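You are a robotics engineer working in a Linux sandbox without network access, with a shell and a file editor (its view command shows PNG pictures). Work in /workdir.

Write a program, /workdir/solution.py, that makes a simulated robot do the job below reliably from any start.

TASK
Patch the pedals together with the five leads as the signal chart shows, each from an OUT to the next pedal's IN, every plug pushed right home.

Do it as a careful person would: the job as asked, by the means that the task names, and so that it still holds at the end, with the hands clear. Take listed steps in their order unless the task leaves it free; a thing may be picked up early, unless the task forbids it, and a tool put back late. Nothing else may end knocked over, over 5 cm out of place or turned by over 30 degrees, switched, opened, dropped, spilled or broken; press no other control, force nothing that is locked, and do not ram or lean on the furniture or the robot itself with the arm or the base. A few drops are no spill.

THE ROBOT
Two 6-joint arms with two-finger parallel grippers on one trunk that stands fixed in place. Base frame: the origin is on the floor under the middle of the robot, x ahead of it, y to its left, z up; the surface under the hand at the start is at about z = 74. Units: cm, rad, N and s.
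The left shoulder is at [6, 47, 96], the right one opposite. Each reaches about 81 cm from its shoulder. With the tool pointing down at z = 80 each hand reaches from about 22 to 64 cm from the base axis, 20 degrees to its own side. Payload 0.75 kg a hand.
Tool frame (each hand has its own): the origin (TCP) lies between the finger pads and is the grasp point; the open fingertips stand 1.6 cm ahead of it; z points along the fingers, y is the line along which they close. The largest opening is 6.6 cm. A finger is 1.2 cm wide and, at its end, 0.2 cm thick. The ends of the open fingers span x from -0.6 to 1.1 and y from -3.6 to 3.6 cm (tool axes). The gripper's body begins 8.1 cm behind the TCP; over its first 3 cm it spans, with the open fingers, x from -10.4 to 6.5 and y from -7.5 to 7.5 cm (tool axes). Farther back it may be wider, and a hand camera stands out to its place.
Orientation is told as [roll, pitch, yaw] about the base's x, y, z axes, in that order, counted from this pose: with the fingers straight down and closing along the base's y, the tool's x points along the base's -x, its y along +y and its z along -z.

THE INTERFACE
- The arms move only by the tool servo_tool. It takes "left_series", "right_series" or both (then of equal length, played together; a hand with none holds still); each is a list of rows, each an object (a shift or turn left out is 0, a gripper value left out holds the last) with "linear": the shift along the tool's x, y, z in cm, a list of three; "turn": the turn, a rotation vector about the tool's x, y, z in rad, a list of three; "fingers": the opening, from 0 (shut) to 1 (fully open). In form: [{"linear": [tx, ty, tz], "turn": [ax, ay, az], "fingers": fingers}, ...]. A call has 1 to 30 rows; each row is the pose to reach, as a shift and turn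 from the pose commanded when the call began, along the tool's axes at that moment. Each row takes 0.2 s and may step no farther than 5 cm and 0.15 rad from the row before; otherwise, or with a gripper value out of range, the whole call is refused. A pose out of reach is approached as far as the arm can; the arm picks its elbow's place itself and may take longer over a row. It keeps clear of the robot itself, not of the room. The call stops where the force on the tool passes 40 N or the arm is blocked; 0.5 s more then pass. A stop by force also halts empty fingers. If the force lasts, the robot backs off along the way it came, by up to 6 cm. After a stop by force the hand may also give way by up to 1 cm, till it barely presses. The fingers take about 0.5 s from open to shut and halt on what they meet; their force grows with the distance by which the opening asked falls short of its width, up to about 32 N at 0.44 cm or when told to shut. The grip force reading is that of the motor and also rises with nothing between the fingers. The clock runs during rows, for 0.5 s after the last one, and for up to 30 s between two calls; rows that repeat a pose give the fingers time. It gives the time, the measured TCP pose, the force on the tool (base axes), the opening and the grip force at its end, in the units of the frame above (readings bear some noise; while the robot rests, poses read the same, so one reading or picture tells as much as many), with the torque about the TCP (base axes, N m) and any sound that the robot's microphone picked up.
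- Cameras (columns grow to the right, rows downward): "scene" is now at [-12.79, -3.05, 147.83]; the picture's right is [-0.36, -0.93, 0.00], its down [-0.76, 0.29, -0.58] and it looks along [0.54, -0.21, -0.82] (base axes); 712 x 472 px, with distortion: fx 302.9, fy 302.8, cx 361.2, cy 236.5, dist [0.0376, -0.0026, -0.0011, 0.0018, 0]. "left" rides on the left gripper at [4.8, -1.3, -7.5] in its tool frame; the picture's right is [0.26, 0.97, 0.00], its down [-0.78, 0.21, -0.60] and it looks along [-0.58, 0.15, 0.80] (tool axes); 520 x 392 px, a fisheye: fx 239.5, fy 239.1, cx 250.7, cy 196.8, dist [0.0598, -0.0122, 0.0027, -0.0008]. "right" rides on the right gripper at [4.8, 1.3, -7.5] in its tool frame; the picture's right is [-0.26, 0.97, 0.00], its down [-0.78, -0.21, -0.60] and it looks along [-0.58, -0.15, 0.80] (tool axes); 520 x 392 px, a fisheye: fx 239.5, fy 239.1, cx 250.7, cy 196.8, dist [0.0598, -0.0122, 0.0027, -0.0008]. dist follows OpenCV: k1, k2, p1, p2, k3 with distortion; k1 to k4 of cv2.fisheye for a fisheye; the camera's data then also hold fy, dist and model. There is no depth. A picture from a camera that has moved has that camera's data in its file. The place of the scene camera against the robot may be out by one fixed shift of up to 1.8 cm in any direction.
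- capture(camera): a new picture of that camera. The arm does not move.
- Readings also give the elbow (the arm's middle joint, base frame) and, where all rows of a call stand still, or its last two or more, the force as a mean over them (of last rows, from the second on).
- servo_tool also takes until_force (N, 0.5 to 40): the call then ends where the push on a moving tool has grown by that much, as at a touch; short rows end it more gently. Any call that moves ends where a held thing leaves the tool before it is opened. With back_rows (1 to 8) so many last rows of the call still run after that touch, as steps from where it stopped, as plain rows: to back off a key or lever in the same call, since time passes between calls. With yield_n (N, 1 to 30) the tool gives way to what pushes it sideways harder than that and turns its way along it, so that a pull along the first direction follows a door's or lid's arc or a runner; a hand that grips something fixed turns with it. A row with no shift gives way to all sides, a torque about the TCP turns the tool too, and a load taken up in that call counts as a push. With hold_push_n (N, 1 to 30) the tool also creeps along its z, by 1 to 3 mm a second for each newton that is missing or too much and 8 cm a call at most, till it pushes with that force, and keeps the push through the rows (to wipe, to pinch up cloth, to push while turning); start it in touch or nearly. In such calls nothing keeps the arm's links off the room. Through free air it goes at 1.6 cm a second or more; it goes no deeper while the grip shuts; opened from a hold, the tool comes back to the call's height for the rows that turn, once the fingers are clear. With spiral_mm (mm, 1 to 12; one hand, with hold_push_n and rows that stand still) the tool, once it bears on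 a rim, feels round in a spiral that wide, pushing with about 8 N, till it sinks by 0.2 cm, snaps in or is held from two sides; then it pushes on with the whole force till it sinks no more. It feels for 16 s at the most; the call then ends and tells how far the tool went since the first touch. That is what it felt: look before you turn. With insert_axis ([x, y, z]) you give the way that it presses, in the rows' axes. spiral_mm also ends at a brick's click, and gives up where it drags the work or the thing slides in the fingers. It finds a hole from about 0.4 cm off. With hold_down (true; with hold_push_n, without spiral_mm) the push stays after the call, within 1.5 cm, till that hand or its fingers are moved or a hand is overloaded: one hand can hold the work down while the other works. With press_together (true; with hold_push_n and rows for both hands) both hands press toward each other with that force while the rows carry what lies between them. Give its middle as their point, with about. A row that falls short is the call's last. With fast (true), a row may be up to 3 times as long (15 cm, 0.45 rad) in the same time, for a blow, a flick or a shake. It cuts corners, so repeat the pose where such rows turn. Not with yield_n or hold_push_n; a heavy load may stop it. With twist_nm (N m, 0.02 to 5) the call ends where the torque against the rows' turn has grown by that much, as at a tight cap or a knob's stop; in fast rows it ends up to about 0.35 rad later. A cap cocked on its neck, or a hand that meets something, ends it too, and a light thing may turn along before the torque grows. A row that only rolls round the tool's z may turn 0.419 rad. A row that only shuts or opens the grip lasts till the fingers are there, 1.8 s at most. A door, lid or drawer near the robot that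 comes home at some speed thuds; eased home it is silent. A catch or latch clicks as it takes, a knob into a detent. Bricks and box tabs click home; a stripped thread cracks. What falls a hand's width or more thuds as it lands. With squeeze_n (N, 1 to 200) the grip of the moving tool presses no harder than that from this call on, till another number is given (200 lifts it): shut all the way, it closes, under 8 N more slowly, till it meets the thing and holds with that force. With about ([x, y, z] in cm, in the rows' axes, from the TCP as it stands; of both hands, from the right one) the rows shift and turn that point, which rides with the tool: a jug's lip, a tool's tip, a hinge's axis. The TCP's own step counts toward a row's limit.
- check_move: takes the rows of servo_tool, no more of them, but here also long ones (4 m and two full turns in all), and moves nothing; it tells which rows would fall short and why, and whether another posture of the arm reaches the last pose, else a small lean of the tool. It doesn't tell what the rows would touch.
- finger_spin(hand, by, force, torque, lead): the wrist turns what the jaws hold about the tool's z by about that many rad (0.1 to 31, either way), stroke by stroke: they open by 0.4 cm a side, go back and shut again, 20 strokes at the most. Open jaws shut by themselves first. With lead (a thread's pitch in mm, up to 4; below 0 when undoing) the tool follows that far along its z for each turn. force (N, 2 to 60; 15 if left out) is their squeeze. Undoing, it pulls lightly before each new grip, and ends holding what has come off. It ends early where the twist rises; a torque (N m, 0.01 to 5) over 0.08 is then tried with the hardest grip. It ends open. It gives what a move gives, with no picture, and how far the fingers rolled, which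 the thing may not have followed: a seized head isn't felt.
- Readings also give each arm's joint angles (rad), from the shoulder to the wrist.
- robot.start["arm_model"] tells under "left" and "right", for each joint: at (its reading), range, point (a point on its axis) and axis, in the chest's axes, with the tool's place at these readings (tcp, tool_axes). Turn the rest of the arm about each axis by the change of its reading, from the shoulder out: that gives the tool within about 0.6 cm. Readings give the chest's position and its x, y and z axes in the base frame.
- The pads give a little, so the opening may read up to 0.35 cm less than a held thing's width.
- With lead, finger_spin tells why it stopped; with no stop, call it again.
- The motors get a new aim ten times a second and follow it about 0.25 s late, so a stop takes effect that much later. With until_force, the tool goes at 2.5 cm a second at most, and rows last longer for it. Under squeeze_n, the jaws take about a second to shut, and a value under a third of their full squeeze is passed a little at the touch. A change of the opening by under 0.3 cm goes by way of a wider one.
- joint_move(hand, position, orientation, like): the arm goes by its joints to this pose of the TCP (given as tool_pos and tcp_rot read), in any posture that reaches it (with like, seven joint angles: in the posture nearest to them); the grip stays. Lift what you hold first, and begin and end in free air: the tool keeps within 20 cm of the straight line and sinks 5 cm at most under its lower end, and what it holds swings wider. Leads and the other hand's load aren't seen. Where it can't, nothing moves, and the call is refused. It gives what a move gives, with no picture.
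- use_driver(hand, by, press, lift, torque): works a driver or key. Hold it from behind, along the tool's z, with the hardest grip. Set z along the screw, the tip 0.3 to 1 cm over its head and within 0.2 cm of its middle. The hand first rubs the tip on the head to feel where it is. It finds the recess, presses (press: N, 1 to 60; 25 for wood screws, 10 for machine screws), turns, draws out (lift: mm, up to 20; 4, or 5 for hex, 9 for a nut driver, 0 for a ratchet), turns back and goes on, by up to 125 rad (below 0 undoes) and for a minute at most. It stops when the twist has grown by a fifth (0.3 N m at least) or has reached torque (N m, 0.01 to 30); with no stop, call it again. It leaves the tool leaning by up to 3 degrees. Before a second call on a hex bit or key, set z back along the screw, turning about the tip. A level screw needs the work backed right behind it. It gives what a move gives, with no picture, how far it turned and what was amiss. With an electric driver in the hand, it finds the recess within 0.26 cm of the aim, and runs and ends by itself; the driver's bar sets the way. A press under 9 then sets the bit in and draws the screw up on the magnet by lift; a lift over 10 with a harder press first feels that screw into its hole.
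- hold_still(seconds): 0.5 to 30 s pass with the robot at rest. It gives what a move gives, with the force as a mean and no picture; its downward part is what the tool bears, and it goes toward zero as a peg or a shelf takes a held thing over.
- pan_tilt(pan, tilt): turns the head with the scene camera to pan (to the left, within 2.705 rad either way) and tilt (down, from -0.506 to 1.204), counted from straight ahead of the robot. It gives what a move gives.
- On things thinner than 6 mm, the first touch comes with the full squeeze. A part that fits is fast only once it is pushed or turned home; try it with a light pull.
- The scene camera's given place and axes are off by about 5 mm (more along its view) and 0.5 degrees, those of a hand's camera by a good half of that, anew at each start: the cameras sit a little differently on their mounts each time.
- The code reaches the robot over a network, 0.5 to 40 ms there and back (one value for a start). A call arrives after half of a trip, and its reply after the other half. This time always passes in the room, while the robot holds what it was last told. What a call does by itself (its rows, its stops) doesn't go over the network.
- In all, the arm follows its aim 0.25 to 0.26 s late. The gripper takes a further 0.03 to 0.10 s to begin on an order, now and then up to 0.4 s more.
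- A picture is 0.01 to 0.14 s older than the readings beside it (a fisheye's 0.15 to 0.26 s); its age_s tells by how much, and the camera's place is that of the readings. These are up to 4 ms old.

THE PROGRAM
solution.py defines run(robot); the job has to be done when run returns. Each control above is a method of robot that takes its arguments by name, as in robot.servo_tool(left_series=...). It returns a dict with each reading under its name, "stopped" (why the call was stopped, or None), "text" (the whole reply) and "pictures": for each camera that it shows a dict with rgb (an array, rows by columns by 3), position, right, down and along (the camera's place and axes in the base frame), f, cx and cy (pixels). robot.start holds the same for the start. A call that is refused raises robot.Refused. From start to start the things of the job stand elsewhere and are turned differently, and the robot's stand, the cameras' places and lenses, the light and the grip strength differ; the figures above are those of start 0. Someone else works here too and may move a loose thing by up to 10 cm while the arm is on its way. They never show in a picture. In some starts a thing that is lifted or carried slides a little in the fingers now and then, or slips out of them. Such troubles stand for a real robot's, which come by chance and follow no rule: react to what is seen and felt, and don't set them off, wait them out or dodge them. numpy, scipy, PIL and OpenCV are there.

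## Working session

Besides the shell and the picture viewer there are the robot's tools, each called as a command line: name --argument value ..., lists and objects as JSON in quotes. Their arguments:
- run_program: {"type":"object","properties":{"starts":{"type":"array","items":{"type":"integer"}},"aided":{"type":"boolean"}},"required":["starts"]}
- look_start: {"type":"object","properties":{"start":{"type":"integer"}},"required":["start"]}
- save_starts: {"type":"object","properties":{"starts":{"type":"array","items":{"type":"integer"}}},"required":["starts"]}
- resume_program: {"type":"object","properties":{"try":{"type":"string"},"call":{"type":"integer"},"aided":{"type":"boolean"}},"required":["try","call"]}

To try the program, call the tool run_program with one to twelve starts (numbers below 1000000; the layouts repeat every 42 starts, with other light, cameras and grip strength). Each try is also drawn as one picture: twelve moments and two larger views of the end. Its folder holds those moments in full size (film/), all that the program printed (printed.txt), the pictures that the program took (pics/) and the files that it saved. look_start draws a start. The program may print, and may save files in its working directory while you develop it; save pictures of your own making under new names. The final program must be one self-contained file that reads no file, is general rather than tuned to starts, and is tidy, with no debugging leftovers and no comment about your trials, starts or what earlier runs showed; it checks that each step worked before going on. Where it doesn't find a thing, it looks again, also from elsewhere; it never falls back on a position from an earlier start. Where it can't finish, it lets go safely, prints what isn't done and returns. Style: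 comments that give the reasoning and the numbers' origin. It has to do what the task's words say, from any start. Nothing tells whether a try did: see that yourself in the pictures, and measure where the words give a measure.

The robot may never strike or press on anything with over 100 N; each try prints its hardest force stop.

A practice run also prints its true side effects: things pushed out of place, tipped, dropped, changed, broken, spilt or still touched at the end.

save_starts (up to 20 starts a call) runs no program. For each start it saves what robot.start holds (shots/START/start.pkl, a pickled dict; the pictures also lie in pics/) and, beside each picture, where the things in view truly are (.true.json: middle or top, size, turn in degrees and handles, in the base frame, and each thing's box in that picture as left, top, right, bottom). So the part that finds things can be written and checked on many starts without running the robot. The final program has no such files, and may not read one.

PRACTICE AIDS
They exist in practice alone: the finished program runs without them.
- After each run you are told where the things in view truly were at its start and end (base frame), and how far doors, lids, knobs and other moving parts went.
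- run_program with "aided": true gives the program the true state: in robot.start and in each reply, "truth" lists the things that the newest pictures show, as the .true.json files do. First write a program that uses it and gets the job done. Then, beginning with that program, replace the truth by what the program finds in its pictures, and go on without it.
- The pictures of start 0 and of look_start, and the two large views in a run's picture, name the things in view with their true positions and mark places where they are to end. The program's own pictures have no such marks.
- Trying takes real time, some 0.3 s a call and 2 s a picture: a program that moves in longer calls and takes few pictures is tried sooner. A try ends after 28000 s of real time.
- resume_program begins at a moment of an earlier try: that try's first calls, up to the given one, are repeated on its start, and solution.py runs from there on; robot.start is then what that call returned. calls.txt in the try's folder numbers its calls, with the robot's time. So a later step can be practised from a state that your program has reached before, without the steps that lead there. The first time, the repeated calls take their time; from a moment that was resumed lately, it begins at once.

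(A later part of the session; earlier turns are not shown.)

```bash
cd /workdir && cat src/b_vision.py
```

```text
# ---------------------------------------------------------------- pictures and template matching

def tint(rgb):
    """Red against green, blue against yellow, and brightness, all as logarithms.

    Light then only adds a constant. Brightness gets less weight, as shadows and glare upset it, and
    the 8 levels added keep the grain of dark pixels down.
    """
    r, g, b = np.moveaxis(np.log(np.asarray(rgb, np.float32) + 8), -1, 0)
    return np.stack([r - g, b - (r + g) / 2, .2 * (r + g + b)], -1)


class View:
    """A picture with its camera's pose. The fourth channel is 1 where the room can be seen."""

    def __init__(self, picture):
        self.lens = picture
        self.eye = np.array(picture['position'], float)
        self.axes = np.array([picture['right'], picture['down'], picture['along']], float).T
        rows, columns = np.indices(picture['rgb'].shape[:2])
        lit = np.hypot(columns - picture['cx'], rows - picture['cy']) < 1.17 * picture['f']  # a fisheye's circle
        self.image = np.dstack([tint(picture['rgb']), lit | (picture['model'] != 'fisheye')]).astype(np.float32)

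    def project(self, points, eye=None, axes=None):
        eye, axes = (self.eye, self.axes) if eye is None else (eye, axes)
        x, y, z = np.moveaxis((points - eye) @ axes, -1, 0)
        k = self.lens['dist']
        if self.lens['model'] == 'fisheye':
            radius = np.hypot(x, y) + 1e-9
            angle = np.arctan2(radius, z)
            a2 = angle * angle
            scale = angle * (1 + a2 * (k[0] + a2 * (k[1] + a2 * (k[2] + a2 * k[3])))) / radius
            x, y = x * scale, y * scale
        else:
            x, y = x / np.maximum(z, 1), y / np.maximum(z, 1)
            r2 = x * x + y * y
            scale = 1 + r2 * (k[0] + r2 * (k[1] + r2 * k[4]))
            x, y = (x * scale + 2 * k[2] * x * y + k[3] * (r2 + 2 * x * x),
                    y * scale + 2 * k[3] * x * y + k[2] * (r2 + 2 * y * y))
        return np.stack([x * self.lens['f'] + self.lens['cx'], y * self.lens['fy'] + self.lens['cy']], -1)

    def sample(self, points):
        """The picture at a two-dimensional array of points of the room."""
        return cv2.remap(self.image, self.project(points).astype(np.float32), None, cv2.INTER_LINEAR)

    def silhouette(self, corners):
        """The pixels that the convex body with these corners covers. Its edges bend in the picture."""
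        share = np.linspace(0, 1, 6)[:, None, None, None]
        edges = (share * corners[:, None] + (1 - share) * corners[None]).reshape(-1, 3)
        # The lens model would fold what lies behind the camera back into the picture.
        edges = edges[(edges - self.eye) @ self.axes[:, 2] > .05 * np.linalg.norm(edges - self.eye, axis=1)]
        covered = np.zeros(self.image.shape[:2], np.uint8)
        if len(edges):
            cv2.fillConvexPoly(covered, cv2.convexHull(np.rint(8 * self.project(edges)).astype(np.int32)), 1, shift=3)
        return covered

    def hide(self, corners):
        self.image[self.silhouette(corners) > 0, 3] = 0

    def hide_long(self, corners):
        """Hide a box that is long from left to right slice by slice, as its outline is not convex in a fisheye."""
        ends = corners[np.argsort(corners[:, 1])].reshape(2, -1, 3)
        faces = np.linspace(*(end[np.lexsort(end.T[::2])] for end in ends), 13)
        for near, far in zip(faces, faces[1:]):
            self.hide(np.vstack([near, far]))


def likeness(seen, template):
    """Correlation (at most 1) of each row of samples with the template, over what can be seen.

    The floors under the variances make faint or mostly hidden matches score low. A thing in plain sight
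    scores 0.7 or more and a chance likeness about 0.4, so the bars for a match are set between the two.
    """
    w = seen[..., 3] / len(template)
    share = w.sum(1, keepdims=True) + 1e-6
    weighted = seen[..., :3] * w[..., None]
    sum_seen, sum_template = weighted.sum(1), w @ template
    both = weighted.reshape(len(w), -1) @ template.ravel() - (sum_seen * sum_template / share).sum(1)
    spread = np.einsum('mnc,mnc->m', weighted, seen[..., :3]) - (sum_seen ** 2 / share).sum(1)
    own = w @ (template ** 2).sum(1) - (sum_template ** 2 / share).sum(1)
    return both / np.sqrt((spread + .004) * (own + .1 * template.var(0).sum()))


def climb(score, starts, steps, halvings=3):
    """The best of some starting poses, bettered by a pattern search: (pose, its score)."""
    starts = np.atleast_2d(starts)
    values = np.concatenate([score(part) for part in np.array_split(starts, len(starts) // 500 + 1)])
    best, value = starts[values.argmax()], values.max()
    pattern = grid(*[(0, -step, step) if step else (0,) for step in steps])
    for _ in range(4 * halvings):
        values = score(best + pattern)
        best, value = best + pattern[values.argmax()], values.max()
        if values.argmax() == 0:
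            pattern, halvings = pattern / 2, halvings - 1
            if not halvings:
                break
    return best, float(value)


def laid(poses, points):
    """Points given as (ahead, left, up), put down at each of the poses (x, y, z, heading)."""
    poses = np.atleast_2d(poses)
    frames = np.stack([ahead(poses[:, 3]), leftward(poses[:, 3]), np.tile(UP, (len(poses), 1))], 1)
    return poses[:, None, :3] + points @ frames


def cells(low, high, step):
    """Where to draw a template from low to high: three times as finely as it is sampled."""
    count = 3 * int(round((high - low) / step))
    return low + (np.arange(count) + .5) * (high - low) / count


def thinned(drawn):
    return drawn[1::3, 1::3].reshape(-1, drawn.shape[-1]).astype(np.float32)


def as_seen(drawn, pixel):
    """The tints of a drawing as a camera gives them: it blurs colour more than brightness.

    pixel is the size of one of the camera's pixels in cells of the drawing.
    """
    tints = tint(cv2.GaussianBlur(drawn, None, max(.7 * pixel, 1), borderType=cv2.BORDER_REPLICATE))
    tints[..., :2] = cv2.GaussianBlur(tints, None, 1.2 * pixel, borderType=cv2.BORDER_REPLICATE)[..., :2]
    return thinned(tints)


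def paint_map(tints, paint, ground):
    """How much each pixel is of this paint rather than of the ground, from 0 to 1."""
    wanted, seen = tint(paint) - tint(WOOD), tints[..., :3] - ground
    weights = np.array([1, 1, 1.5 if np.hypot(*tint(paint)[:2]) < .25 else .1], np.float32)
    wanted, seen = wanted * weights, seen * weights
    along = seen @ wanted / (wanted @ wanted)
    aside = np.linalg.norm(seen - along[..., None] * wanted, axis=-1) / np.linalg.norm(wanted)
    return np.clip(1.8 * along - 2 * aside, 0, 1)


# ---------------------------------------------------------------- plugs

def plug_template(eye, pose, lead, step):
    """Sample points on the level plane through a plug's axis, and the tints that the eye sees there.

    Its parts are shaft, collar, barrel, boot and cable: (from, to, radius, paint). A pixel spans about 1/270 rad.
    """
    parts = ((.5, TIP, .32, METAL), (-.1, .5, PLUG_RADIUS, METAL), (-3.5, -.1, PLUG_RADIUS, LEADS[lead]),
             (-4.5, -3.5, .42, RUBBER), (-7, -4.5, .23, LEADS[lead]))
    along, aside = np.meshgrid(cells(-5.8, 4.8, step), cells(-1.25, 1.25, step))
    offset = eye - pose[:3]
    eye_along, eye_aside = offset @ ahead(pose[3]), offset @ leftward(pose[3])
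    drawn = np.tile(np.float32(WOOD), along.shape + (1,))
    for height in span(-.6, .6, .1):
        at = along + (eye_along - along) * height / offset[2]
        radius = np.hypot(aside + (eye_aside - aside) * height / offset[2], height)
        for back, front, limit, paint in parts:
            drawn[(at > back) & (at <= front) & (radius < limit)] = paint
    return thinned(np.dstack([along, aside, 0 * along])), as_seen(drawn, 3 * np.linalg.norm(offset) / 270 / step)


def only_lead(view, lead, points):
    """A copy of the view in which other paint counts as hidden. Most of the points must show bare table.

    What belongs to the lead has the hue of its paint, of grey or of the table, or a mix of two of them.
    """
    table = view.sample(points[None])[0]
    table = table[table[:, 3] >= table[:, 3].max(), :2]
    hue = view.image[..., :2] - np.median(table, 0)
    grey, own = (tint(METAL) - tint(WOOD))[:2], 1.5 * (tint(LEADS[lead]) - tint(WOOD))[:2]
    foreign = np.inf
    for start, way in [(0, grey)] + [(0, own), (grey, own - grey)] * (lead != 'white'):
        nearest = start + np.clip((hue - start) @ way / (way @ way), 0, 1)[..., None] * way
        foreign = np.minimum(foreign, np.linalg.norm(hue - nearest, axis=-1))
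    result = copy.copy(view)
    result.image = np.dstack([view.image[..., :3], view.image[..., 3] * np.clip(2 - foreign / .15, 0, 1)])
    return result


def behind(pose):
    """Points of the table behind a plug, where a hand's camera sees it past the fingers."""
    return laid(np.r_[pose[:2], TABLE_Z, pose[3]], grid(span(-9, 0, .5), span(-6, 6, .5), [0]))[0]


def plug_scorer(view, points, template):
    """A function that scores the poses of a plug. It loses much by a hidden barrel, a little by a hidden shaft."""
    along, aside = points[:, 0], np.abs(points[:, 1])
    barrel, shaft = (np.abs(along + 1.8) < 1.5) & (aside < .5), (np.abs(along - 2) < 1.5) & (aside < .35)

    def score(poses):
        seen = view.sample(laid(poses, points))
        shown = np.minimum(1.6 * seen[:, barrel, 3].mean(1), 1) ** .5 * (.8 + .2 * seen[:, shaft, 3].mean(1))
        return shown * likeness(seen, template)

    return score


def match_plug(view, lead, pose, reach, swing, step, fine):
    """The plug of this lead within reach and swing of the pose: (pose, score)."""
    shifts = span(-reach, reach, .4)
    starts = pose + grid(shifts, shifts, [0], span(-swing, swing, .15))
    pose, _ = climb(plug_scorer(view, *plug_template(view.eye, pose, lead, step)), starts, (.2, .2, 0, .06), 2)
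    return climb(plug_scorer(view, *plug_template(view.eye, pose, lead, fine)), pose, (.1, .1, 0, .03))


def rival_score(view, pose):
    """How well a coloured plug fits where a white one seems to lie. Metal and glare can pass for white."""
    back = np.r_[pose[:3] - 1.6 * ahead(pose[3]), pose[3]]
    rivals = [match_plug(only_lead(view, lead, behind(pose)), lead, back, 1.6, 0, .3, .2)
              for lead in LEADS if lead != 'white']
    return max(score * (abs((rival - pose)[:3] @ leftward(pose[3])) < .6) for rival, score in rivals)


def match_bent(view, pose, looks, starts, steps):
    """A plug off the table, near a level pose: ((ahead, left, swing, nod), score).

    It swings and nods about the place where it is gripped. looks are (points, tints), matched together.
    """
    def score(changes):
        shift, bend = np.insert(changes[:, None, :2], 2, 0, -1), np.insert(changes[:, None, 2:], 0, 0, -1)
        return np.mean([likeness(view.sample(laid(pose, points + shift + (points[:, :1] - GRIP) * bend)), tints)
                        for points, tints in looks], 0)

    return climb(score, starts, steps)


def plug_corners(pose, front=TIP):
    """Two boxes, around a plug's barrel and around its shaft."""
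    return [laid(pose, grid(ends, (-half, half), (-half, half)))[0]
            for ends, half in (((-4.5, .5), .62), ((.5, front), .33))]


def find_plugs(view, lead, low, high):
    """Likely plugs of a lead on the table between two corners, best first, as (pose, score)."""
    step = .25
    x, y = np.meshgrid(span(low[0], high[0], step), span(low[1], high[1], step))
    table = np.dstack([x, y, np.full(x.shape, TABLE_Z + PLUG_RADIUS)])
    seen, view = view.sample(table), only_lead(view, lead, table[::6, ::6].reshape(-1, 3))
    # The table's own tint varies with the light, so it is taken from the 8 cm around each place.
    levels = np.clip((seen[::2, ::2, :3] - tint(WOOD)) * 80 + 128, 0, 255).astype(np.uint8)
    ground = cv2.resize((cv2.medianBlur(levels, 17) - np.float32(128)) / 80 + tint(WOOD), x.shape[::-1])
    paint = paint_map(seen, LEADS[lead], ground) * seen[..., 3]
    blobs = cv2.GaussianBlur(paint, None, 2.5) - cv2.GaussianBlur(paint, None, 8)
    found = []
    for _ in range(16 if lead == 'white' else 6):  # the metal of all ten plugs passes for white
        peak = np.unravel_index(blobs.argmax(), blobs.shape)
        if blobs[peak] < .08:
            break
        blobs[np.hypot(x - x[peak], y - y[peak]) < 1.8] = 0
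        # The blob is the barrel, whose middle lies 1.8 behind the plug's.
        headings = span(-np.pi, np.pi, .17)[1:]
        barrel = np.array([x[peak], y[peak], TABLE_Z + PLUG_RADIUS])
        from_above = plug_template(barrel + np.linalg.norm(view.eye - barrel) * UP, np.r_[barrel, 0], lead, .35)
        starts = np.vstack([np.c_[barrel + a * ahead(headings) + b * leftward(headings), headings]
                            for a, b in grid(span(.4, 3.2, .7), (-.35, 0, .35))])
        pose, _ = climb(plug_scorer(view, *from_above), starts, (.2, .2, 0, .08), 1)
        # Shaft and cable look alike from afar, so try it the other way round as well.
        reverse = np.r_[pose[:3] - 3.2 * ahead(pose[3]), wrapped(pose[3] + np.pi)]
        found += [match_plug(view, lead, pose, 0, 0, .3, .2), match_plug(view, lead, reverse, .4, 0, .3, .2)]
    found.sort(key=lambda match: -match[1])
    kept = []
    for pose, score in found:
        barrel = pose[:3] - 1.8 * ahead(pose[3])
        if all(np.linalg.norm(barrel - other[:3] + 1.8 * ahead(other[3])) > 1.3 for other, _ in kept):
            kept.append((pose, score))
    return kept


def crossings(view, leads, spot):
    """Where two leads' cables lie across each other around a spot of the table: [(upper, lower, point)]."""
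    step = .1
    x, y = np.meshgrid(spot[0] + span(-12, 12, step), spot[1] + span(-12, 12, step))
    seen = view.sample(np.dstack([x, y, np.full(x.shape, TABLE_Z + .4)]))
    ground = np.median(seen[seen[..., 3] > 0, :3], 0)
    lit = seen[..., 3] * (seen[..., 2] > ground[2] - .05)  # black rubber has a bluish tint
    owner = np.argmax([np.full(x.shape, .5)] + [paint_map(seen, LEADS[lead], ground) * lit for lead in leads], 0)
    paints = [cv2.GaussianBlur(np.float32(owner == k), None, 1.2) for k in (1, 2)]

    def both_ways(paint, angle, length):
        shift = np.rint(length / step * ahead(angle)[1::-1]).astype(int)
        return np.minimum(np.roll(paint, shift, (0, 1)), np.roll(paint, -shift, (0, 1)))

    # The upper cable runs through the point, and the lower one shows on both sides, at an angle to it.
    angles, scores = span(0, np.pi, .1)[1:], []
    for above, below in (paints, paints[::-1]):
        through = [np.minimum(above, both_ways(above, angle, .8)) for angle in angles]
        broken = np.array([np.maximum(both_ways(below, angle, .8), both_ways(below, angle, 1.3)) for angle in angles])
        scores.append(np.max([np.minimum(through[k], broken[np.abs(np.sin(angles - angle)) > .35].max(0))
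                              for k, angle in enumerate(angles)], 0) - below)
< truncated lines 287-292 >
...y - point[1])
        scores[upper, distance < 2] = scores[1 - upper, distance < 1] = 0
    return found


def free_grip(view, pose, failed):
    """Where along a plug's barrel, and how wide open, the fingertips come down on the least of other leads."""
    along, aside = np.meshgrid(span(-5, 1, .1), span(-3, 3, .1))
    points = np.dstack([along, aside, 0 * along])
    seen = view.sample(laid(pose, points.reshape(-1, 3)).reshape(points.shape))
    ground = np.median(seen[(np.abs(aside) > .8) & (seen[..., 3] > 0), :3], 0)
    busy = np.max([paint_map(seen, paint, ground) for paint in LEADS.values()], 0) * seen[..., 3] > .5
    choices = []
    for place, opening in grid((GRIP + .3, GRIP, GRIP - .4, GRIP - .8, GRIP - 1.2), (2.5, 2, 1.6)):
        under = (np.abs(along - place) < .9) & (np.abs(aside) > .85) & (np.abs(aside) < opening / 2 + .5)
        area = .01 * np.sum(busy & under)
        choices.append((area + .05 * abs(place - GRIP) - .06 * opening + .2 * failed.count(place), place, opening))
    return min(choices)[1:]


# ---------------------------------------------------------------- the board and the chart

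class Board:
    """The row of pedals. Its pose is that of the middle of the line of jacks, facing into them.

    Jack 2k is the IN and jack 2k + 1 the OUT of the k-th pedal from the left.
    """

    def __init__(self, pose, pedals):
        self.pose, self.pedals = np.array(pose, float), pedals

    @staticmethod
    def offset(jack):
        return (2.5 - jack // 2) * PEDAL_PITCH + JACK_SIDE * (1 - 2 * (jack % 2))

    def jack(self, jack):
        return self.pose[:3] + self.offset(jack) * leftward(self.pose[3])

    def local(self, points):
        """Points as (past the jacks, to the left, above them)."""
        return (points - self.pose[:3]) @ np.array([ahead(self.pose[3]), leftward(self.pose[3]), UP]).T

    def covers(self, point):
        depth, left, _ = self.local(point)
        return -1 < depth < BOARD_DEPTH and abs(left) < BOARD_LENGTH / 2

    def corners(self, margin=0.):
        half = BOARD_LENGTH / 2 + margin
        box = grid((-margin, BOARD_DEPTH + margin), (-half, half), (-JACK_HEIGHT, PEDAL_TOP + .1))
        return laid(self.pose, box)[0]

    def plug(self, jack, depth=HOME_DEPTH, left=0., up=0.):
        """The pose of a plug whose tip is this deep in a jack, and so much to its left and above it."""
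        return np.r_[laid(self.pose, np.array([[depth - TIP, self.offset(jack) + left, up]]))[0, 0], self.pose[3]]

    def name(self, jack):
        return f"{self.pedals[jack // 2]} {('IN', 'OUT')[jack % 2]}"


def match_board(view, board):
    """The board near a rough pose, as the head camera sees its pedals' faces and tops: (board, score)."""
    points, paints = [], []
    # Up the face and back along the top. A pedal is 6.8 wide and ends 0.9 under its jacks; the rest is black.
    profile = [(.2, b, b > -.9) for b in span(-2.1, 2.7, .6)] + [(a, PEDAL_TOP, True) for a in span(1, 10, 1.5)]
    for (depth, height, painted), aside in itertools.product(profile, span(-27.6, 27.6, .4)):
        pedal = int(np.clip(3 - aside / PEDAL_PITCH, 0, 5))
        inside = abs(aside - (2.5 - pedal) * PEDAL_PITCH) < 3.4
        points.append((depth, aside, height))
        paints.append(PEDALS[board.pedals[pedal]] if painted and inside else RUBBER)
    points, template = np.array(points), tint(paints)
    shifts = span(-3, 3, 1.5)
    pose, score = climb(lambda poses: likeness(view.sample(laid(poses, points)), template),
                        board.pose + grid(shifts, shifts, [0], span(-.09, .09, .06)), (.5, .5, .8, .016), 4)
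    return Board(pose, board.pedals), score


def follow_board(view, board, first_view, first_board, reach):
    """Where the pedals' tops have got to since the first picture: (board, score). No lead hides them."""
    points = grid(span(-.2, BOARD_DEPTH, .6), span(-BOARD_LENGTH / 2, BOARD_LENGTH / 2, .6), [PEDAL_TOP])
    template = first_view.sample(laid(first_board.pose, points))[0, :, :3]
    shifts = span(-reach, reach, 1.5)
    pose, score = climb(lambda poses: likeness(view.sample(laid(poses, points)), template),
                        board.pose + grid(shifts, shifts, [0], span(-reach, reach, 2) * .03), (.5, .5, 0, .016), 5)
    return Board(pose, board.pedals), score


def find_board(view):
    """Search the table for six painted tops in a row, and tell the pedals by their paint: (board, score)."""
    step, best = PEDAL_PITCH / 20, (-np.inf,)
    pitch = round(PEDAL_PITCH / step)
    along, aside = np.meshgrid(span(-22, 22, step), np.arange(130, -131, -1) * step, indexing='ij')
    for heading in span(-.4, .4, .05):
        origin = np.array([52, 0, TABLE_Z + JACK_HEIGHT, heading])  # the search spans all that the arms reach
        points = np.dstack([along, aside, np.full(along.shape, PEDAL_TOP)])
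        seen = view.sample(laid(origin, points.reshape(-1, 3)).reshape(points.shape))
        ground = np.median(seen[:along.shape[0] // 3, 60:-60, :3], (0, 1))
        fits = []
        for paint in PEDALS.values():
            painted = paint_map(seen, paint, ground) * seen[..., 3]
            top = cv2.blur(painted, (13, 28))  # a pedal's size in steps; its neighbours have other paints
            fits.append(top - np.maximum(np.roll(top, pitch, 1), np.roll(top, -pitch, 1)) * .7)
        slots = np.stack([np.array(fits)[..., k * pitch:along.shape[1] - (5 - k) * pitch] for k in range(6)])
        total = slots.max(1).sum(0) + slots.max(0).sum(0)
        row, column = np.unravel_index(total.argmax(), total.shape)
        if total[row, column] > best[0]:
            middle = laid(origin, np.array([[along[row, 0] - 4, aside[0, column] - 2.5 * PEDAL_PITCH, 0]]))
            best = total[row, column], np.r_[middle[0, 0], heading], slots[..., row, column]
    order = linear_sum_assignment(-best[2])[1]
    return match_board(view, Board(best[1], [list(PEDALS)[k] for k in order]))


def read_chart(view, board):
    """The pedals in the chart's order, or None if it can't be made out.

    The chart stands behind the board. It has two rows of three boxes, to be read like text, each in
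    its pedal's paint; the white pedal's box is bare paper, so it is the one left over.
    """
    view.hide(board.corners(.5))
    step = .4
    height, aside = np.meshgrid(span(30, -8, step), span(38, -38, step), indexing='ij')
    points = np.dstack([np.full(height.shape, CHART_DEPTH), aside, height])
    seen = view.sample(laid(board.pose, points.reshape(-1, 3)).reshape(points.shape))
    ground = tint(PEDALS['TUNER'])
    paper = (np.linalg.norm(seen[..., :2] - ground[:2], axis=-1) < .2) * seen[..., 3]
    boxes = {}
    for name, paint in PEDALS.items():
        wanted = (tint(paint) - ground)[:2]
        if not wanted.any():
            continue
        along = (seen[..., :2] - ground[:2]) @ wanted / (wanted @ wanted)
        off = np.linalg.norm(seen[..., :2] - ground[:2] - along[..., None] * wanted, axis=-1)
        painted = np.clip(2 * along - 5 * off / np.linalg.norm(wanted), 0, 1) * seen[..., 3]
        # A box is about 11 by 8 and has paper around it, unlike a bench top of the same paint.
        fit = cv2.blur(painted, (25, 17)) - 1.5 * cv2.blur(painted, (55, 41))
        fit *= cv2.blur(paper.astype(np.float32), (55, 41)) > .25
        peak = np.unravel_index(fit.argmax(), fit.shape)
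        if fit[peak] < .15:
            return None
        boxes[name] = np.array([-height[peak], -aside[peak]])
    places = np.array(list(boxes.values()))
    size = np.ptp(places, axis=0)
    places = (places - places.min(0)) / np.maximum(size, 1) * (1, 2)
    slots = (np.rint(places) @ (3, 1)).astype(int).tolist()
    if len(set(slots)) < 5 or np.abs(places - np.rint(places)).max() > .35 or size[0] < 6:
        return None
    bare = next(name for name in PEDALS if name not in boxes)
    return [dict(zip(slots, boxes)).get(slot, bare) for slot in range(6)]


def face_template(eye, board, pedal, low, high, step):
    """Points between two corners (left, up) of a pedal's face, from its middle, and their tints."""
    name = board.pedals[pedal]
    eye = board.local(eye) - (0, (2.5 - pedal) * PEDAL_PITCH, 0)
    aside, height = np.meshgrid(cells(low[0], high[0], step), cells(low[1], high[1], step))

    def deeper(depth):
        return aside + (eye[1] - aside) * depth / eye[0], height + (eye[2] - height) * depth / eye[0]

    # The samples lie in the plane of the rings, which stand 0.2 proud of the face.
    a, b = deeper(.2)
    paint = np.float32(PEDALS[name])
    ink = np.float32(RUBBER if name in ('TUNER', 'DRIVE') else PEDALS['TUNER'])
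    # The name is drawn as a mere band of ink, the labels over the jacks as letters.
    cover = .35 * (np.abs(a) < .32 * len(name)) * (np.abs(b - 2.2) < .37)
    for label, middle, half in (('IN', JACK_SIDE, .43), ('OUT', -JACK_SIDE, .92)):
        letters = cv2.putText(np.zeros((60, 140), np.uint8), label, (10, 50), cv2.FONT_HERSHEY_SIMPLEX, 1.5, 255, 7)
        left, top, width, tall = cv2.boundingRect(letters)
        where = np.dstack([left + width * (middle + half - a) / (2 * half), top + tall * (1.63 - b) / .63])
        cover = cover + cv2.remap(letters, where.astype(np.float32), None, cv2.INTER_LINEAR) / 255
    drawn = (paint + cover[..., None] * (ink - paint)).astype(np.float32)
    drawn[(np.abs(a) > 3.35) | (b < -.9)] = HOLE
    for depth in (.2, .1, 0):
        a, b = deeper(depth)
        drawn[np.hypot(np.abs(a) - JACK_SIDE, b) < .7] = RING
    drawn[np.hypot(np.abs(aside) - JACK_SIDE, height) < .32] = HOLE
    points = np.dstack([0 * aside, aside + (2.5 - pedal) * PEDAL_PITCH, height])
    return thinned(points), as_seen(drawn, 3 * np.linalg.norm(eye) / 240 / step)


def match_face(view, board, pedal, low, high, step, start, reach):
    """The shift (left, up) at which a part of a pedal's face fits best: (shift, score)."""
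    points, template = face_template(view.eye, board, pedal, low, high, step)

    def score(shifts):
        return likeness(view.sample(laid(board.pose, points + np.c_[0 * shifts[:, 0], shifts][:, None])), template)

    shifts = span(-reach, reach, 1.7 * step)
    return climb(score, start + grid(shifts, shifts), (step, step), 4)


def find_jacks(view, board, reach, filled=()):
    """The jacks in a hand's picture, within reach of where they should be: {jack: pixel}.

    A free jack is told by its ring, a filled one less exactly by the whole face of its pedal.
    """
    found = {}
    for pedal in range(6):
        sight = (board.jack(2 * pedal) + board.jack(2 * pedal + 1)) / 2 - view.eye
        distance = np.linalg.norm(sight)
        # A ring is too small or too slanted beyond 32 cm, or 60 degrees off its own axis or the camera's.
        if min(sight @ ahead(board.pose[3]), sight @ view.axes[:, 2]) < .5 * distance or distance > 32:
            continue
        shift, score = match_face(view, board, pedal, (-3.9, -1.6), (3.9, 2.8), .25, np.zeros(2), reach)
        if np.abs(shift).max() > reach + .6:
            continue
        for jack, middle in ((2 * pedal, JACK_SIDE), (2 * pedal + 1, -JACK_SIDE)):
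            if jack in filled and score > .6:
                found[jack] = view.project(board.jack(jack) + shift @ (leftward(board.pose[3]), UP))
            elif jack not in filled and score > .45:
                fine, fit = match_face(view, board, pedal, (middle - 1.3, -1.1), (middle + 1.3, 1.8), .1, shift, .35)
                ring = board.jack(jack) + fine @ (leftward(board.pose[3]), UP)
                around = ring + grid((-.4, .4), (-.4, .4), (-.4, .4))
                if fit > .6 and view.sample(around[None])[..., 3].mean() > .7:
                    found[jack] = view.project(ring)
    return found


def fit_board(view, board, rings, doubts):
    """The board, slid on the table so that its jacks fall on the rings that were found: (board, those jacks).

    Print and glare can pass for a ring, so one is left out where it disagrees with the rest, or with the
    board's last pose, by some 5 to 10 pixels: the more doubt there is about it, the more readily.
    """
    def moved(change):
        return Board(board.pose + (change[0], change[1], 0, change[2]), board.pedals)

    def misses(change, jacks):
        seen = [(view.project(moved(change).jack(jack)) - rings[jack]) / doubts[jack] for jack in jacks]
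        return np.r_[np.ravel(seen), change / (2, 2, .02)]

    def fit(jacks):
        result = least_squares(misses, np.zeros(3), loss='soft_l1', args=(jacks,))
        unlikely = np.r_[result.fun[:-3], result.x / (1, 1, .012)]  # the head camera has placed it this well
        return unlikely @ unlikely + sum(36 / doubts[jack] for jack in set(rings) - jacks), moved(result.x), jacks

    def agreeing(seed):
        near = fit({seed})[1]
        return frozenset(jack for jack in rings if np.linalg.norm(view.project(near.jack(jack)) - rings[jack]) < 8)

    return min(map(fit, {frozenset(), frozenset(rings), *map(agreeing, rings)}), key=lambda result: result[0])[1:]


# ---------------------------------------------------------------- the fingers

# Cuts through a finger as its camera sees it, in tool axes: z, from x to x, and from y to y beyond the pad.
FINGER = ((1.7, -.15, .75, 0, .17), (-2.5, -1.55, 1.5, .43, 2.35), (-4.3, -2.2, 2.65, .68, 2.5),
          (-7.9, -2.95, 1.65, .78, 2.8))


def finger_pieces(opening, side):
    cuts = [[(x, side * (opening / 2 + y), z) for x in (front, back) for y in (inner, outer)]
            for z, front, back, inner, outer in FINGER]
    return [np.array(lower + upper) for lower, upper in zip(cuts, cuts[1:])]


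def camera_shift(views, openings):
    """How far a hand's camera truly sits from its given place, or None if the fingertips don't show.

    The two views, in tool axes, differ only in the opening, so their difference shows four fingertips.
    """
    change = cv2.GaussianBlur(views[0].image - views[1].image, None, .8)
    change = np.tanh(np.linalg.norm(change, axis=-1) / .15)
    view, tips, seen = views[0], [], []
    for opening, side in itertools.product(openings, (1, -1)):
        tips.append((FINGER[0][2], side * opening / 2, FINGER[0][0]))
        pixel = view.project(np.array(tips[-1]))
        u, v = np.rint(pixel).astype(int)
        wedge = cv2.GaussianBlur(np.float32(view.silhouette(finger_pieces(opening, side)[0])), None, 1)
        # Up to 30 pixels either way, to a quarter of a pixel.
        fit = cv2.matchTemplate(change[v - 42:v + 52, u - 52:u + 52], wedge[v - 12:v + 22, u - 22:u + 22],
                                cv2.TM_CCOEFF_NORMED)
        seen.append(pixel + cv2.minMaxLoc(cv2.resize(fit, None, fx=4, fy=4, interpolation=cv2.INTER_CUBIC))[3]
                    / np.array(4) - 30.375)
    result = least_squares(lambda shift: (view.project(np.array(tips) - shift) - seen).ravel(), np.zeros(3))
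    say('fingers', result.x, result.fun.round(1))  #D
    return result.x if np.abs(result.fun).max() < 3.5 else None
```

```bash
cd /workdir && sed -n 1,330p src/e_job.py
```

```text
# ---------------------------------------------------------------- the job

class Grip:
    """A plug in a hand: its middle and its axis in tool axes, and the tool's pitch against that axis."""

    def __init__(self, arm, lead, pose, pitch, view):
        place, axes = arm.pose()
        self.arm, self.lead, self.pitch, self.width = arm, lead, pitch, arm.get('opening')
        self.middle, self.axis = (pose[:3] - place) @ axes, ahead(pose[3]) @ axes
        # It is known again by a drawing, which has the table behind it, and by this view, which needs none.
        points, drawn = plug_template(view.eye, pose, lead, .1)
        seen = view.sample(laid(pose, points))[0]
        own = (np.linalg.norm(drawn - tint(WOOD), axis=1) > .05) & (seen[:, 3] > .9) & (points[:, 0] > -5)
        self.looks = [(points, drawn), (points[own], seen[own, :3])]

    @property
    def tip(self):
        return self.middle + TIP * self.axis

    def holds(self):
        """Whether it is still there. Under load the pads give by up to 0.1 more."""
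        return self.arm.get('opening') > max(self.width - .18, self.width / 2)

    def pose(self):
        place, axes = self.arm.pose()
        axis = axes @ self.axis
        return np.r_[place + axes @ self.middle, np.arctan2(axis[1], axis[0])]

    def tool_for(self, pose, roll=0.):
        """The tool's pose that puts the plug level at this pose."""
        axes = attitude(self.pitch, pose[3], roll)
        axes = turned(np.cross(axes @ self.axis, ahead(pose[3]))) @ axes
        return pose[:3] - axes @ self.middle, axes


class Job:
    def __init__(self, robot):
        self.robot, self.reply = robot, robot.start
        self.arms = [Arm(self, 'left'), Arm(self, 'right')]
        self.head_error, self.ready = 0., False
        self.board, self.links, self.first_sight = None, [], None
        self.grip = None
        self.plugs = {}  # lead: poses of its loose plugs, as last seen
        self.seated = {}  # jack: the lead whose plug is in it
        self.snapped = set()  # the jacks whose plug has been heard to snap home
        self.setbacks = 0  # steps that have failed since the last plug went in
        self.tangled = set()  # the leads that have been seen to cross another
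        self.misses = []  # (lead, pose, place on the barrel or None if no plug was there) of picks that failed

    def call(self, name, **arguments):
        reply = getattr(self.robot, name)(**arguments)
        if 'left_tool_pos' in reply:
            self.reply = reply
        return reply

    def look(self, arm):
        view = arm.view(self.call('capture', camera=arm.name)['pictures'][arm.name])
        note(tag=caller(), eye=view.eye, axes=view.axes, board=self.board.pose, pose=arm.pose(), mask=np.packbits(view.image[..., 3] > 0), grip=self.grip and self.grip.pose())  #D
        return view

    def overview(self):
        view = View(self.call('capture', camera='scene')['pictures']['scene'])
        view.eye[2] -= self.head_error
        note(tag='scene', eye=view.eye, axes=view.axes)  #D
        return view

    def park(self, *arms):
        """Straight up out of the cables, then aside, out of the head camera's view."""
        for arm in arms or self.arms:
            place, axes = arm.pose()
            goal = np.array([33., 44 * arm.side, 100])
            if np.linalg.norm(place - goal) > 4:
                arm.go(goal, attitude(0), via=[(np.r_[place[:2], max(place[2], 90)], axes)], speed=4.5)

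    def viewpoint(self, arm, back, left, up, pitch_deg, swing_deg=0, roll_deg=0):
        place = laid(self.board.pose, np.array([[-back, left, up]]))[0, 0]
        pitch, swing, roll = np.radians([pitch_deg, swing_deg * arm.side, roll_deg * arm.side])
        return place, attitude(pitch, self.board.pose[3] + swing, roll)

    def make_way_for(self, arm):
        self.park(*(other for other in self.arms if other is not arm))

    # ------------------------------------------------------------ getting ready

    def read_room(self):
        for pan, tilt in ((0, .9), (.15, .75), (-.15, .75), (0, 1.05)):
            self.call('pan_tilt', pan=pan, tilt=tilt)
            view = self.overview()
            board, score = find_board(view)
            chain = read_chart(view, board) if score > .5 else None
            if chain:
                # The pedals' known spacing gives the head camera's true height over the table.
                error = board.pose[2] - TABLE_Z - JACK_HEIGHT
                self.head_error += error
                view.eye[2] -= error
                board.pose[2] -= error
                order = [board.pedals.index(name) for name in chain]
                self.board, self.links = board, [(2 * a + 1, 2 * b) for a, b in zip(order, order[1:])]
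                self.first_sight = view, board
                return
        raise Trouble('the pedals and their chart could not be made out')

    def calibrate(self, arm):
        """Find the camera against the fingers, then the arm against the jacks from three sides."""
        for pitch in (0, .3, -.25):
            if pitch:
                arm.go(arm.pose()[0], attitude(pitch))
            views, openings = [], []
            for opening in (1.2, FULL_OPENING):
                arm.fingers(opening)
                views.append(View(self.call('capture', camera=arm.name)['pictures'][arm.name]))
                views[-1].eye, views[-1].axes = arm.mount
                openings.append(arm.get('opening'))
            shift = camera_shift(views, openings)
            if shift is not None:
                arm.camera_shift = shift
                break
        sightings = []
        for back, left, *rest in ((8, 16, 10, 35), (13, 2, 12, 35, -10, -15), (8, 10.5, 4.5, 20, 0, -10)):
            arm.go(*self.viewpoint(arm, back, left * arm.side, *rest), speed=4)
            view = self.look(arm)
            rings = find_jacks(view, self.board, 2.5 if sightings else 6)
            if len(rings) < 2:
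                break
            sightings.append((view, np.array([self.board.jack(jack) for jack in rings]), np.array([*rings.values()])))
            miss = arm.calibrate(sightings)
        self.park(arm)
        if len(sightings) < 3 or miss > 1.5:
            raise Trouble(f'the {arm.name} hand did not see the jacks where the head did')
        say('calibrated', arm.name, np.degrees(arm.joint_error), arm.base_error, arm.camera_shift, miss)  #D

    def prepare(self):
        self.park()
        self.read_room()
        for arm in self.arms:
            self.calibrate(arm)
        before = self.board
        self.find_board_again()
        if np.linalg.norm(self.board.corners() - before.corners(), axis=1).max() > .4:
            raise Trouble('the board moved while the arms were calibrated on it')
        self.ready = True

    # ------------------------------------------------------------ finding things

    def find_board_again(self):
        self.park()
        view = self.overview()
        for reach in (1.5, 13.5):  # a push slides it a little; a person may move it by 10
            board, score = follow_board(view, self.board, *self.first_sight, reach)
            if score > (.85 if reach < 2 else .6):
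                self.board = board
                say('board', round(score, 2), board.pose - self.first_sight[1].pose, truth('pedalboard'))  #D
                return view
        raise Trouble('the board is not to be seen')

    def convincing(self, score, bar):
        """Whether a match passes. The longer nothing has worked, the fainter a match is worth a try."""
        return score > bar - .03 * min(self.setbacks, 5)

    def missed(self, lead, pose):
        """The places on the barrel of the picks that failed on this plug; None where it was not there at all."""
        return [place for name, where, place in self.misses
                if name == lead and np.linalg.norm(where[:3] - pose[:3]) < 2.5]

    def hide_fixtures(self, view):
        view.hide_long(self.board.corners(.3))
        view.hide_long(grid((8, PLATFORM[1, 0]), PLATFORM[:, 1], [PLATFORM[1, 2]]))
        for jack in self.seated:
            view.hide(plug_corners(self.board.plug(jack))[0])

    def loose_plugs(self, view, low, high):
        """The plugs that this picture shows loose on the table between two corners: {lead: poses}."""
        self.hide_fixtures(view)
        ends = {lead: [self.board.plug(jack) for jack in self.seated if self.seated[jack] == lead] for lead in LEADS}
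        found = []
        for lead in LEADS:
            for pose, score in find_plugs(view, lead, low, high) if len(ends[lead]) < 2 else ():
                # A cable across a plug spoils its match, so what was seen before counts too.
                score += .12 * any(np.linalg.norm(old[:3] - pose[:3]) < 1 for old in self.plugs.get(lead, ()))
                # A plug with its shaft under the board also fits the other way round, with its cable there.
                score -= .15 * self.board.covers(pose[:3] - 6 * ahead(pose[3]))
                found.append((score - .25 * self.missed(lead, pose).count(None), lead, pose))
        plugs, taken = {}, []
        for score, lead, pose in sorted(found, key=lambda match: -match[0]):
            barrel = pose[:2] - 1.8 * ahead(pose[3])[:2]
            if (self.convincing(score, .6) and len(ends[lead]) < 2
                    and all(np.linalg.norm(barrel - other) > 1.1 for other in taken)
                    and all(np.linalg.norm(pose[:3] - end[:3]) < LEAD_LENGTH for end in ends[lead])):
                plugs.setdefault(lead, []).append(pose)
                ends[lead].append(pose)
                taken += list(body(pose))  # its metal could pass for a white plug
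                say('  seen', lead, pose, round(score, 2))  #D
            if lead != 'white':
                taken.append(barrel)
        return plugs

    def survey(self):
        view = self.find_board_again()
        before, (x, y) = self.plugs, self.board.pose[:2]
        self.plugs = self.loose_plugs(view, (PLATFORM[1, 0] - 1, y - 56), (x + BOARD_DEPTH + 2, y + 56))
        for lead in LEADS:  # one that has been shoved into the board's shadow still has to be planned for
            if lead in before and lead not in {*self.plugs, *self.seated.values()}:
                self.look_for([lead], np.mean(before[lead], 0)[:2])
        self.park()

    @staticmethod
    def in_sight(place):
        """The nearest spot of the table that a hand can bring its camera over."""
        return np.clip(place[:2], (PLATFORM[1, 0] + 5, -50), (60, 50))

    def look_at(self, spot):
        """A picture of a spot of the table from 24 cm, clear of the fingers and if possible from in front."""
        choices = []
        for arm, pitch, roll in itertools.product(self.arms, span(-.45, .15, .2), (0, .2, .4)):
            axes = attitude(pitch, 0, -arm.side * roll)
            place = np.r_[spot, TABLE_Z] - axes @ (arm.mount[0] + (-7, 0, 23))
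            cost = arm.strain(place, axes, 54) + self.crowding(place, axes) + 4 * (pitch + .45) ** 2 + 6 * roll ** 2
            choices.append((cost, arm, place, axes))
        _, arm, place, axes = min(choices, key=lambda choice: choice[0])
        self.make_way_for(arm)
        arm.go(place, axes, speed=4, opening=FULL_OPENING)
        return self.look(arm)

    def find_crossings(self):
        """Where loose leads lie across each other. Which is on top only shows in a hand's picture."""
        found = []
        for pair in itertools.combinations([lead for lead in self.plugs if len(self.plugs[lead]) == 2], 2):
            first, second = (outline(self.plugs[lead]) for lead in pair)
            near = np.linalg.norm(first[:, None] - second, axis=-1) < 2
            if near.any():
                points = np.vstack([first[near.any(1)], second[near.any(0)]])
                spot = (points.min(0) + points.max(0)) / 2
                view = self.look_at(spot)
                self.hide_fixtures(view)
                found += [(upper, lower, point) for upper, lower, point in crossings(view, pair, spot)
                          if all(np.linalg.norm(cable(self.plugs[lead]) - point, axis=1).min() < 3.2 for lead in pair)]
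                say('CROSS', pair, [(u, p.round(1)) for u, l, p in found if {u, l} == {*pair}])  #D
        self.tangled.update(lead for crossing in found for lead in crossing[:2])
        self.park()
        return found

    def look_for(self, leads, spot):
        """Note the plugs of these leads that a hand's camera sees around a spot; returns whether there are any."""
        plugs = self.loose_plugs(self.look_at(spot), spot - 12, spot + 12)
        say('SEARCH', leads, spot, list(plugs))  #D
        self.plugs.update({lead: plugs[lead] for lead in leads if lead in plugs})
        return any(lead in plugs for lead in leads)

    def find_partner(self, lead):
        """Look to both sides of the only plug that shows of a lead: where its other lies decides its jack."""
        known, = self.plugs[lead]
        for side in (1, -1):
            spot = self.in_sight(known[:3] + 8 * side * leftward(self.board.pose[3]))
            for pose in self.loose_plugs(self.look_at(spot), spot - 12, spot + 12).get(lead, ()):
                if np.linalg.norm(body(pose)[1] - body(known)[1]) > 1.3:
                    say('PARTNER', lead, known, pose, truth(lead + ' plug'))  #D
                    return self.plugs[lead].append(pose)
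        say('PARTNER', lead, known, 'NONE', truth(lead + ' plug'))  #D

    def search(self, leads, near):
        """Search the table for a plug of one of these leads, beginning at this much to the left."""
        places = np.vstack([grid((-8, -19), span(-42, 42, 14), [0]), grid([4], (-39, 39), [0])])
        for place in sorted(places, key=lambda place: abs(place[1] - near) + abs(place[0] + 8) / 2):
            if self.look_for(leads, self.in_sight(laid(self.board.pose, place[None])[0, 0])):
                return self.park()
        self.misses.clear()
        raise Trouble(f"no loose {' or '.join(leads)} plug is to be seen")

    def sight_board(self, view, wanted, reach):
        """Put the board where this hand's picture shows it, above all the wanted jack; returns the jacks made out."""
        filled, shown = self.seated, view.image[..., 3].copy()
        # In pixels. Rings farther off are found as exactly, but what is left of the arm's errors tells on them.
        doubts = [3 if jack in filled else .7 if abs(jack - wanted) < 2 else 2 for jack in range(2 * len(PEDALS))]
        for _ in range(3):  # the templates and masks fit only once the board's pose is nearly right
            before = self.board
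            for jack in filled:
                view.hide(plug_corners(before.plug(jack))[0])
            rings = find_jacks(view, before, reach, filled)
            view.image[..., 3] = shown
            self.board, jacks = fit_board(view, before, rings, doubts)
            say('  rings', [k for k in jacks if k not in filled], [k for k in jacks if k in filled], 'moved', self.board.pose - before.pose, *(['DROPPED', set(rings) - jacks] * (set(rings) != jacks)))  #D
            if all(np.linalg.norm(self.board.jack(jack) - before.jack(jack)) < .5 for jack in jacks):
                break
        return jacks

    # ------------------------------------------------------------ taking up and laying down

    def crowding(self, place, axes):
        """A cost for the hand coming within 0.7, its own doubt, of the platform, the board or a seated plug."""
        points = place + HAND @ axes.T
        local, half = self.board.local(points), BOARD_LENGTH / 2
        gaps = [clearance(points, *PLATFORM) - .7,
                clearance(local, (-.3, -half, -5), (BOARD_DEPTH, half, PEDAL_TOP + .1)),
                clearance(local, (1.2, -half, -5), (BOARD_DEPTH, half, KNOB_TOP))]
        gaps += [clearance(local - (0, self.board.offset(jack), 0), (-5.5, -.65, -.65), (0, .65, .65))
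                 for jack in self.seated]
        return 8 * np.sum(np.maximum(.7 - np.array(gaps), 0) ** 2)

    def lean_at_plug(self, arm, pose, pitch):
        """The best roll for gripping a plug on the table at this pitch: (cost, roll)."""
        def cost(roll):
            axes = attitude(pitch, pose[3], roll)
            place = grip_place(pose, axes)
            return arm.strain(place, axes, 53) + self.crowding(place, axes) + 60 * roll ** 2

        return min((cost(roll), roll) for roll in (0, .15, -.15, .3, -.3))

    def lean_at_jack(self, arm, jack, pitch):
        """The best roll at a jack: (cost, roll). Rolling toward its own shoulder spares the arm's reach."""
        def cost(roll):
            axes = attitude(pitch, self.board.pose[3], roll)
            return arm.strain(grip_place(self.board.plug(jack), axes), axes, 50) + 10 * roll ** 2

        return min((cost(roll), roll) for roll in -arm.side * np.radians((0, 10, 20, 30)))

    def choose(self, *leans):
        """The arm and pitch that suit all of some places best: (cost, arm, pitch, a roll for each place).

        Leaning ahead by 0.3 keeps the hand's body back from the pedals and lets its camera see their faces.
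        """
        choices = []
        for arm, pitch in itertools.product(self.arms, np.radians((-17, -10, -3, 4, 11, 18, 25, 32))):
            costs, rolls = zip(*(lean(arm, where, pitch) for lean, where in leans))
            choices.append((sum(costs) + 25 * (pitch - .3) ** 2, arm, pitch, *rolls))
        say('choose', [(float(round(c[0], 1)), c[1].name, np.degrees(c[2:]).round()) for c in sorted(choices, key=lambda c: c[0])[:1]])  #D
        return min(choices, key=lambda choice: choice[0])

    @staticmethod
```

View /workdir/runs/038_start445/pics/005_scene.png

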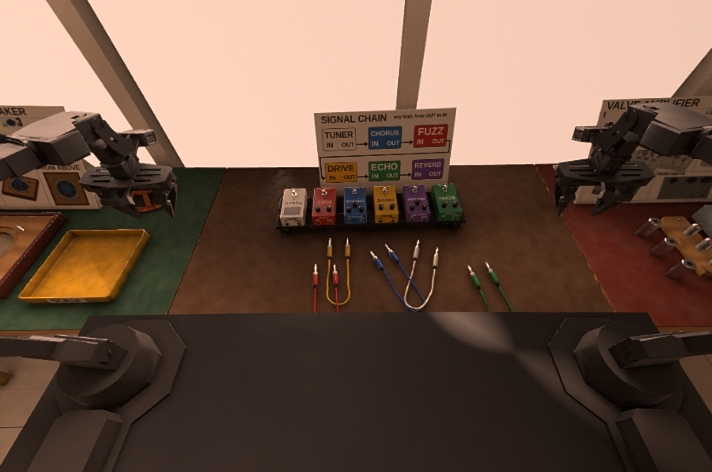

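```bash
cd /workdir && ls dev && cat dev/ed.py && cat dev/harness.py && cat runs/038_start445/pics/005_scene.json && nproc && ls shots | wc -l && ls runs | wc -l
```

```text
a.py
a1.py
a2.py
base.py
build.sh
cal.py
cal2.py
cam.py
col.py
data.py
e0.py
e1.py
e2.py
e3.py
ed.py
faults.py
final.sh
harness.py
lag.py
lag2.py
lag3.py
land.py
lib.py
mkcand.py
mkset.py
mksurv.py
mont.py
motion.py
oldway.py
ov.py
over.py
scenes.py
scenes2.py
setlib.py
short.py
show.sh
src_v1
src_v2
src_v3
src_v4
src_v5
src_v6
src_v7
src_v8
stat.py
sum.py
t.py
t_306.py
t_alias.py
t_block.py
t_cross.py
t_crowd.py
t_draw.py
t_hand.py
t_held.py
t_hoist.py
t_hoist2.py
t_inhand.py
t_mask.py
t_mean.py
t_miss.py
t_nod.py
t_one.py
t_open.py
t_plan.py
t_push.py
t_res.py
t_res2.py
t_res3.py
t_res4.py
t_res5.py
t_rival.py
t_sat.py
t_seat.py
t_stop.py
t_surv2.py
t_survey.py
t_target.py
t_var.py
t_var2.py
t_var3.py
t_var4.py
t_white.py
t_x2.py
t_z.py
def edit(p,*pairs):
    s=open(p).read()
    for a,b in pairs:
        assert s.count(a)==1,(p,a,s.count(a))
        s=s.replace(a,b)
    open(p,'w').write(s)

import pickle as _pk, time as _tm, traceback as _tb
np.set_printoptions(suppress=True,linewidth=300,precision=2)
_LOG=[];_F=[]
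def say(*a):
    if not _F:_F.append(open('say.txt','w'))
    print(len(_LOG)-1,*a,file=_F[0],flush=True)
import sys as _sys
def caller(): return _sys._getframe(2).f_code.co_name+' '+_sys._getframe(3).f_code.co_name
def note(**k): _LOG[-1][2].setdefault('notes',[]).append(_pk.loads(_pk.dumps(k)))
def truth(name):
    for n,k,o in _LOG[::-1]:
        P=[x for x in o.get('truth') or [] if x['name']==name]
        if P: return [(*x['centre'],x.get('yaw',0)+90,x.get('tilt') or 0) for x in P]
def true_miss(lead,y):
    if not truth('pedalboard'): return ''
    B=truth('pedalboard')[0];a=np.radians(B[3]);J=np.r_[B[:2],78.6]-6*ahead(a)+y*leftward(a)
    P=min(truth(lead+' plug') or [(0,0,0,0,0)],key=lambda x:np.linalg.norm(x[:3]-J+2*ahead(a)));h=wrapped(2*(np.radians(P[3])-a))/2
    tip=P[:3]+3.5*ahead(a+h)+3.5*UP*np.radians(P[4]-90)*TS;d=tip-J
    return 'd %.2f l %.2f v %.2f yaw %.0f tilt %d'%(d@ahead(a),d@leftward(a),d[2],np.degrees(h),P[4])
TS=-1
def _pack(o):
    o=dict(o)
    if o.get('pictures'): o['pictures']={c:{**{k:v for k,v in p.items() if k!='rgb'},'png':cv2.imencode('.png',p['rgb'])[1]} for c,p in o['pictures'].items()}
    return o
class _Spy:
    def __init__(s,r): s.r=r;s.start=r.start;s.Refused=r.Refused;_LOG.append(('start',{},_pack(r.start)))
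    def __getattr__(s,n):
        def f(**k):
            o=getattr(s.r,n)(**k);_LOG.append((n,k,_pack(o)))
            x=[l for l in o['text'].split('\n') if not l.startswith(('left','right','chest','head','time','stops so'))]
            if x and n!='capture': say('     |',' | '.join(x)[:240])
            return o
        return f
_run=run
def run(robot):
    try:_run(_Spy(robot))
    except Exception: say(_tb.format_exc());raise
    finally:_pk.dump(_LOG,open('log.pkl','wb'))
{"position": [-11.82, 0.01, 148.31], "right": [0.0013, -1.0, 0.0], "down": [-0.7838, -0.001, -0.621], "along": [0.621, 0.0008, -0.7838], "f": 313.4, "cx": 361.2, "cy": 236.5, "fy": 313.3, "dist": [0.0376, -0.0026, -0.0011, 0.0018, 0], "model": "radial", "age_s": 0.028}2
46
221
```

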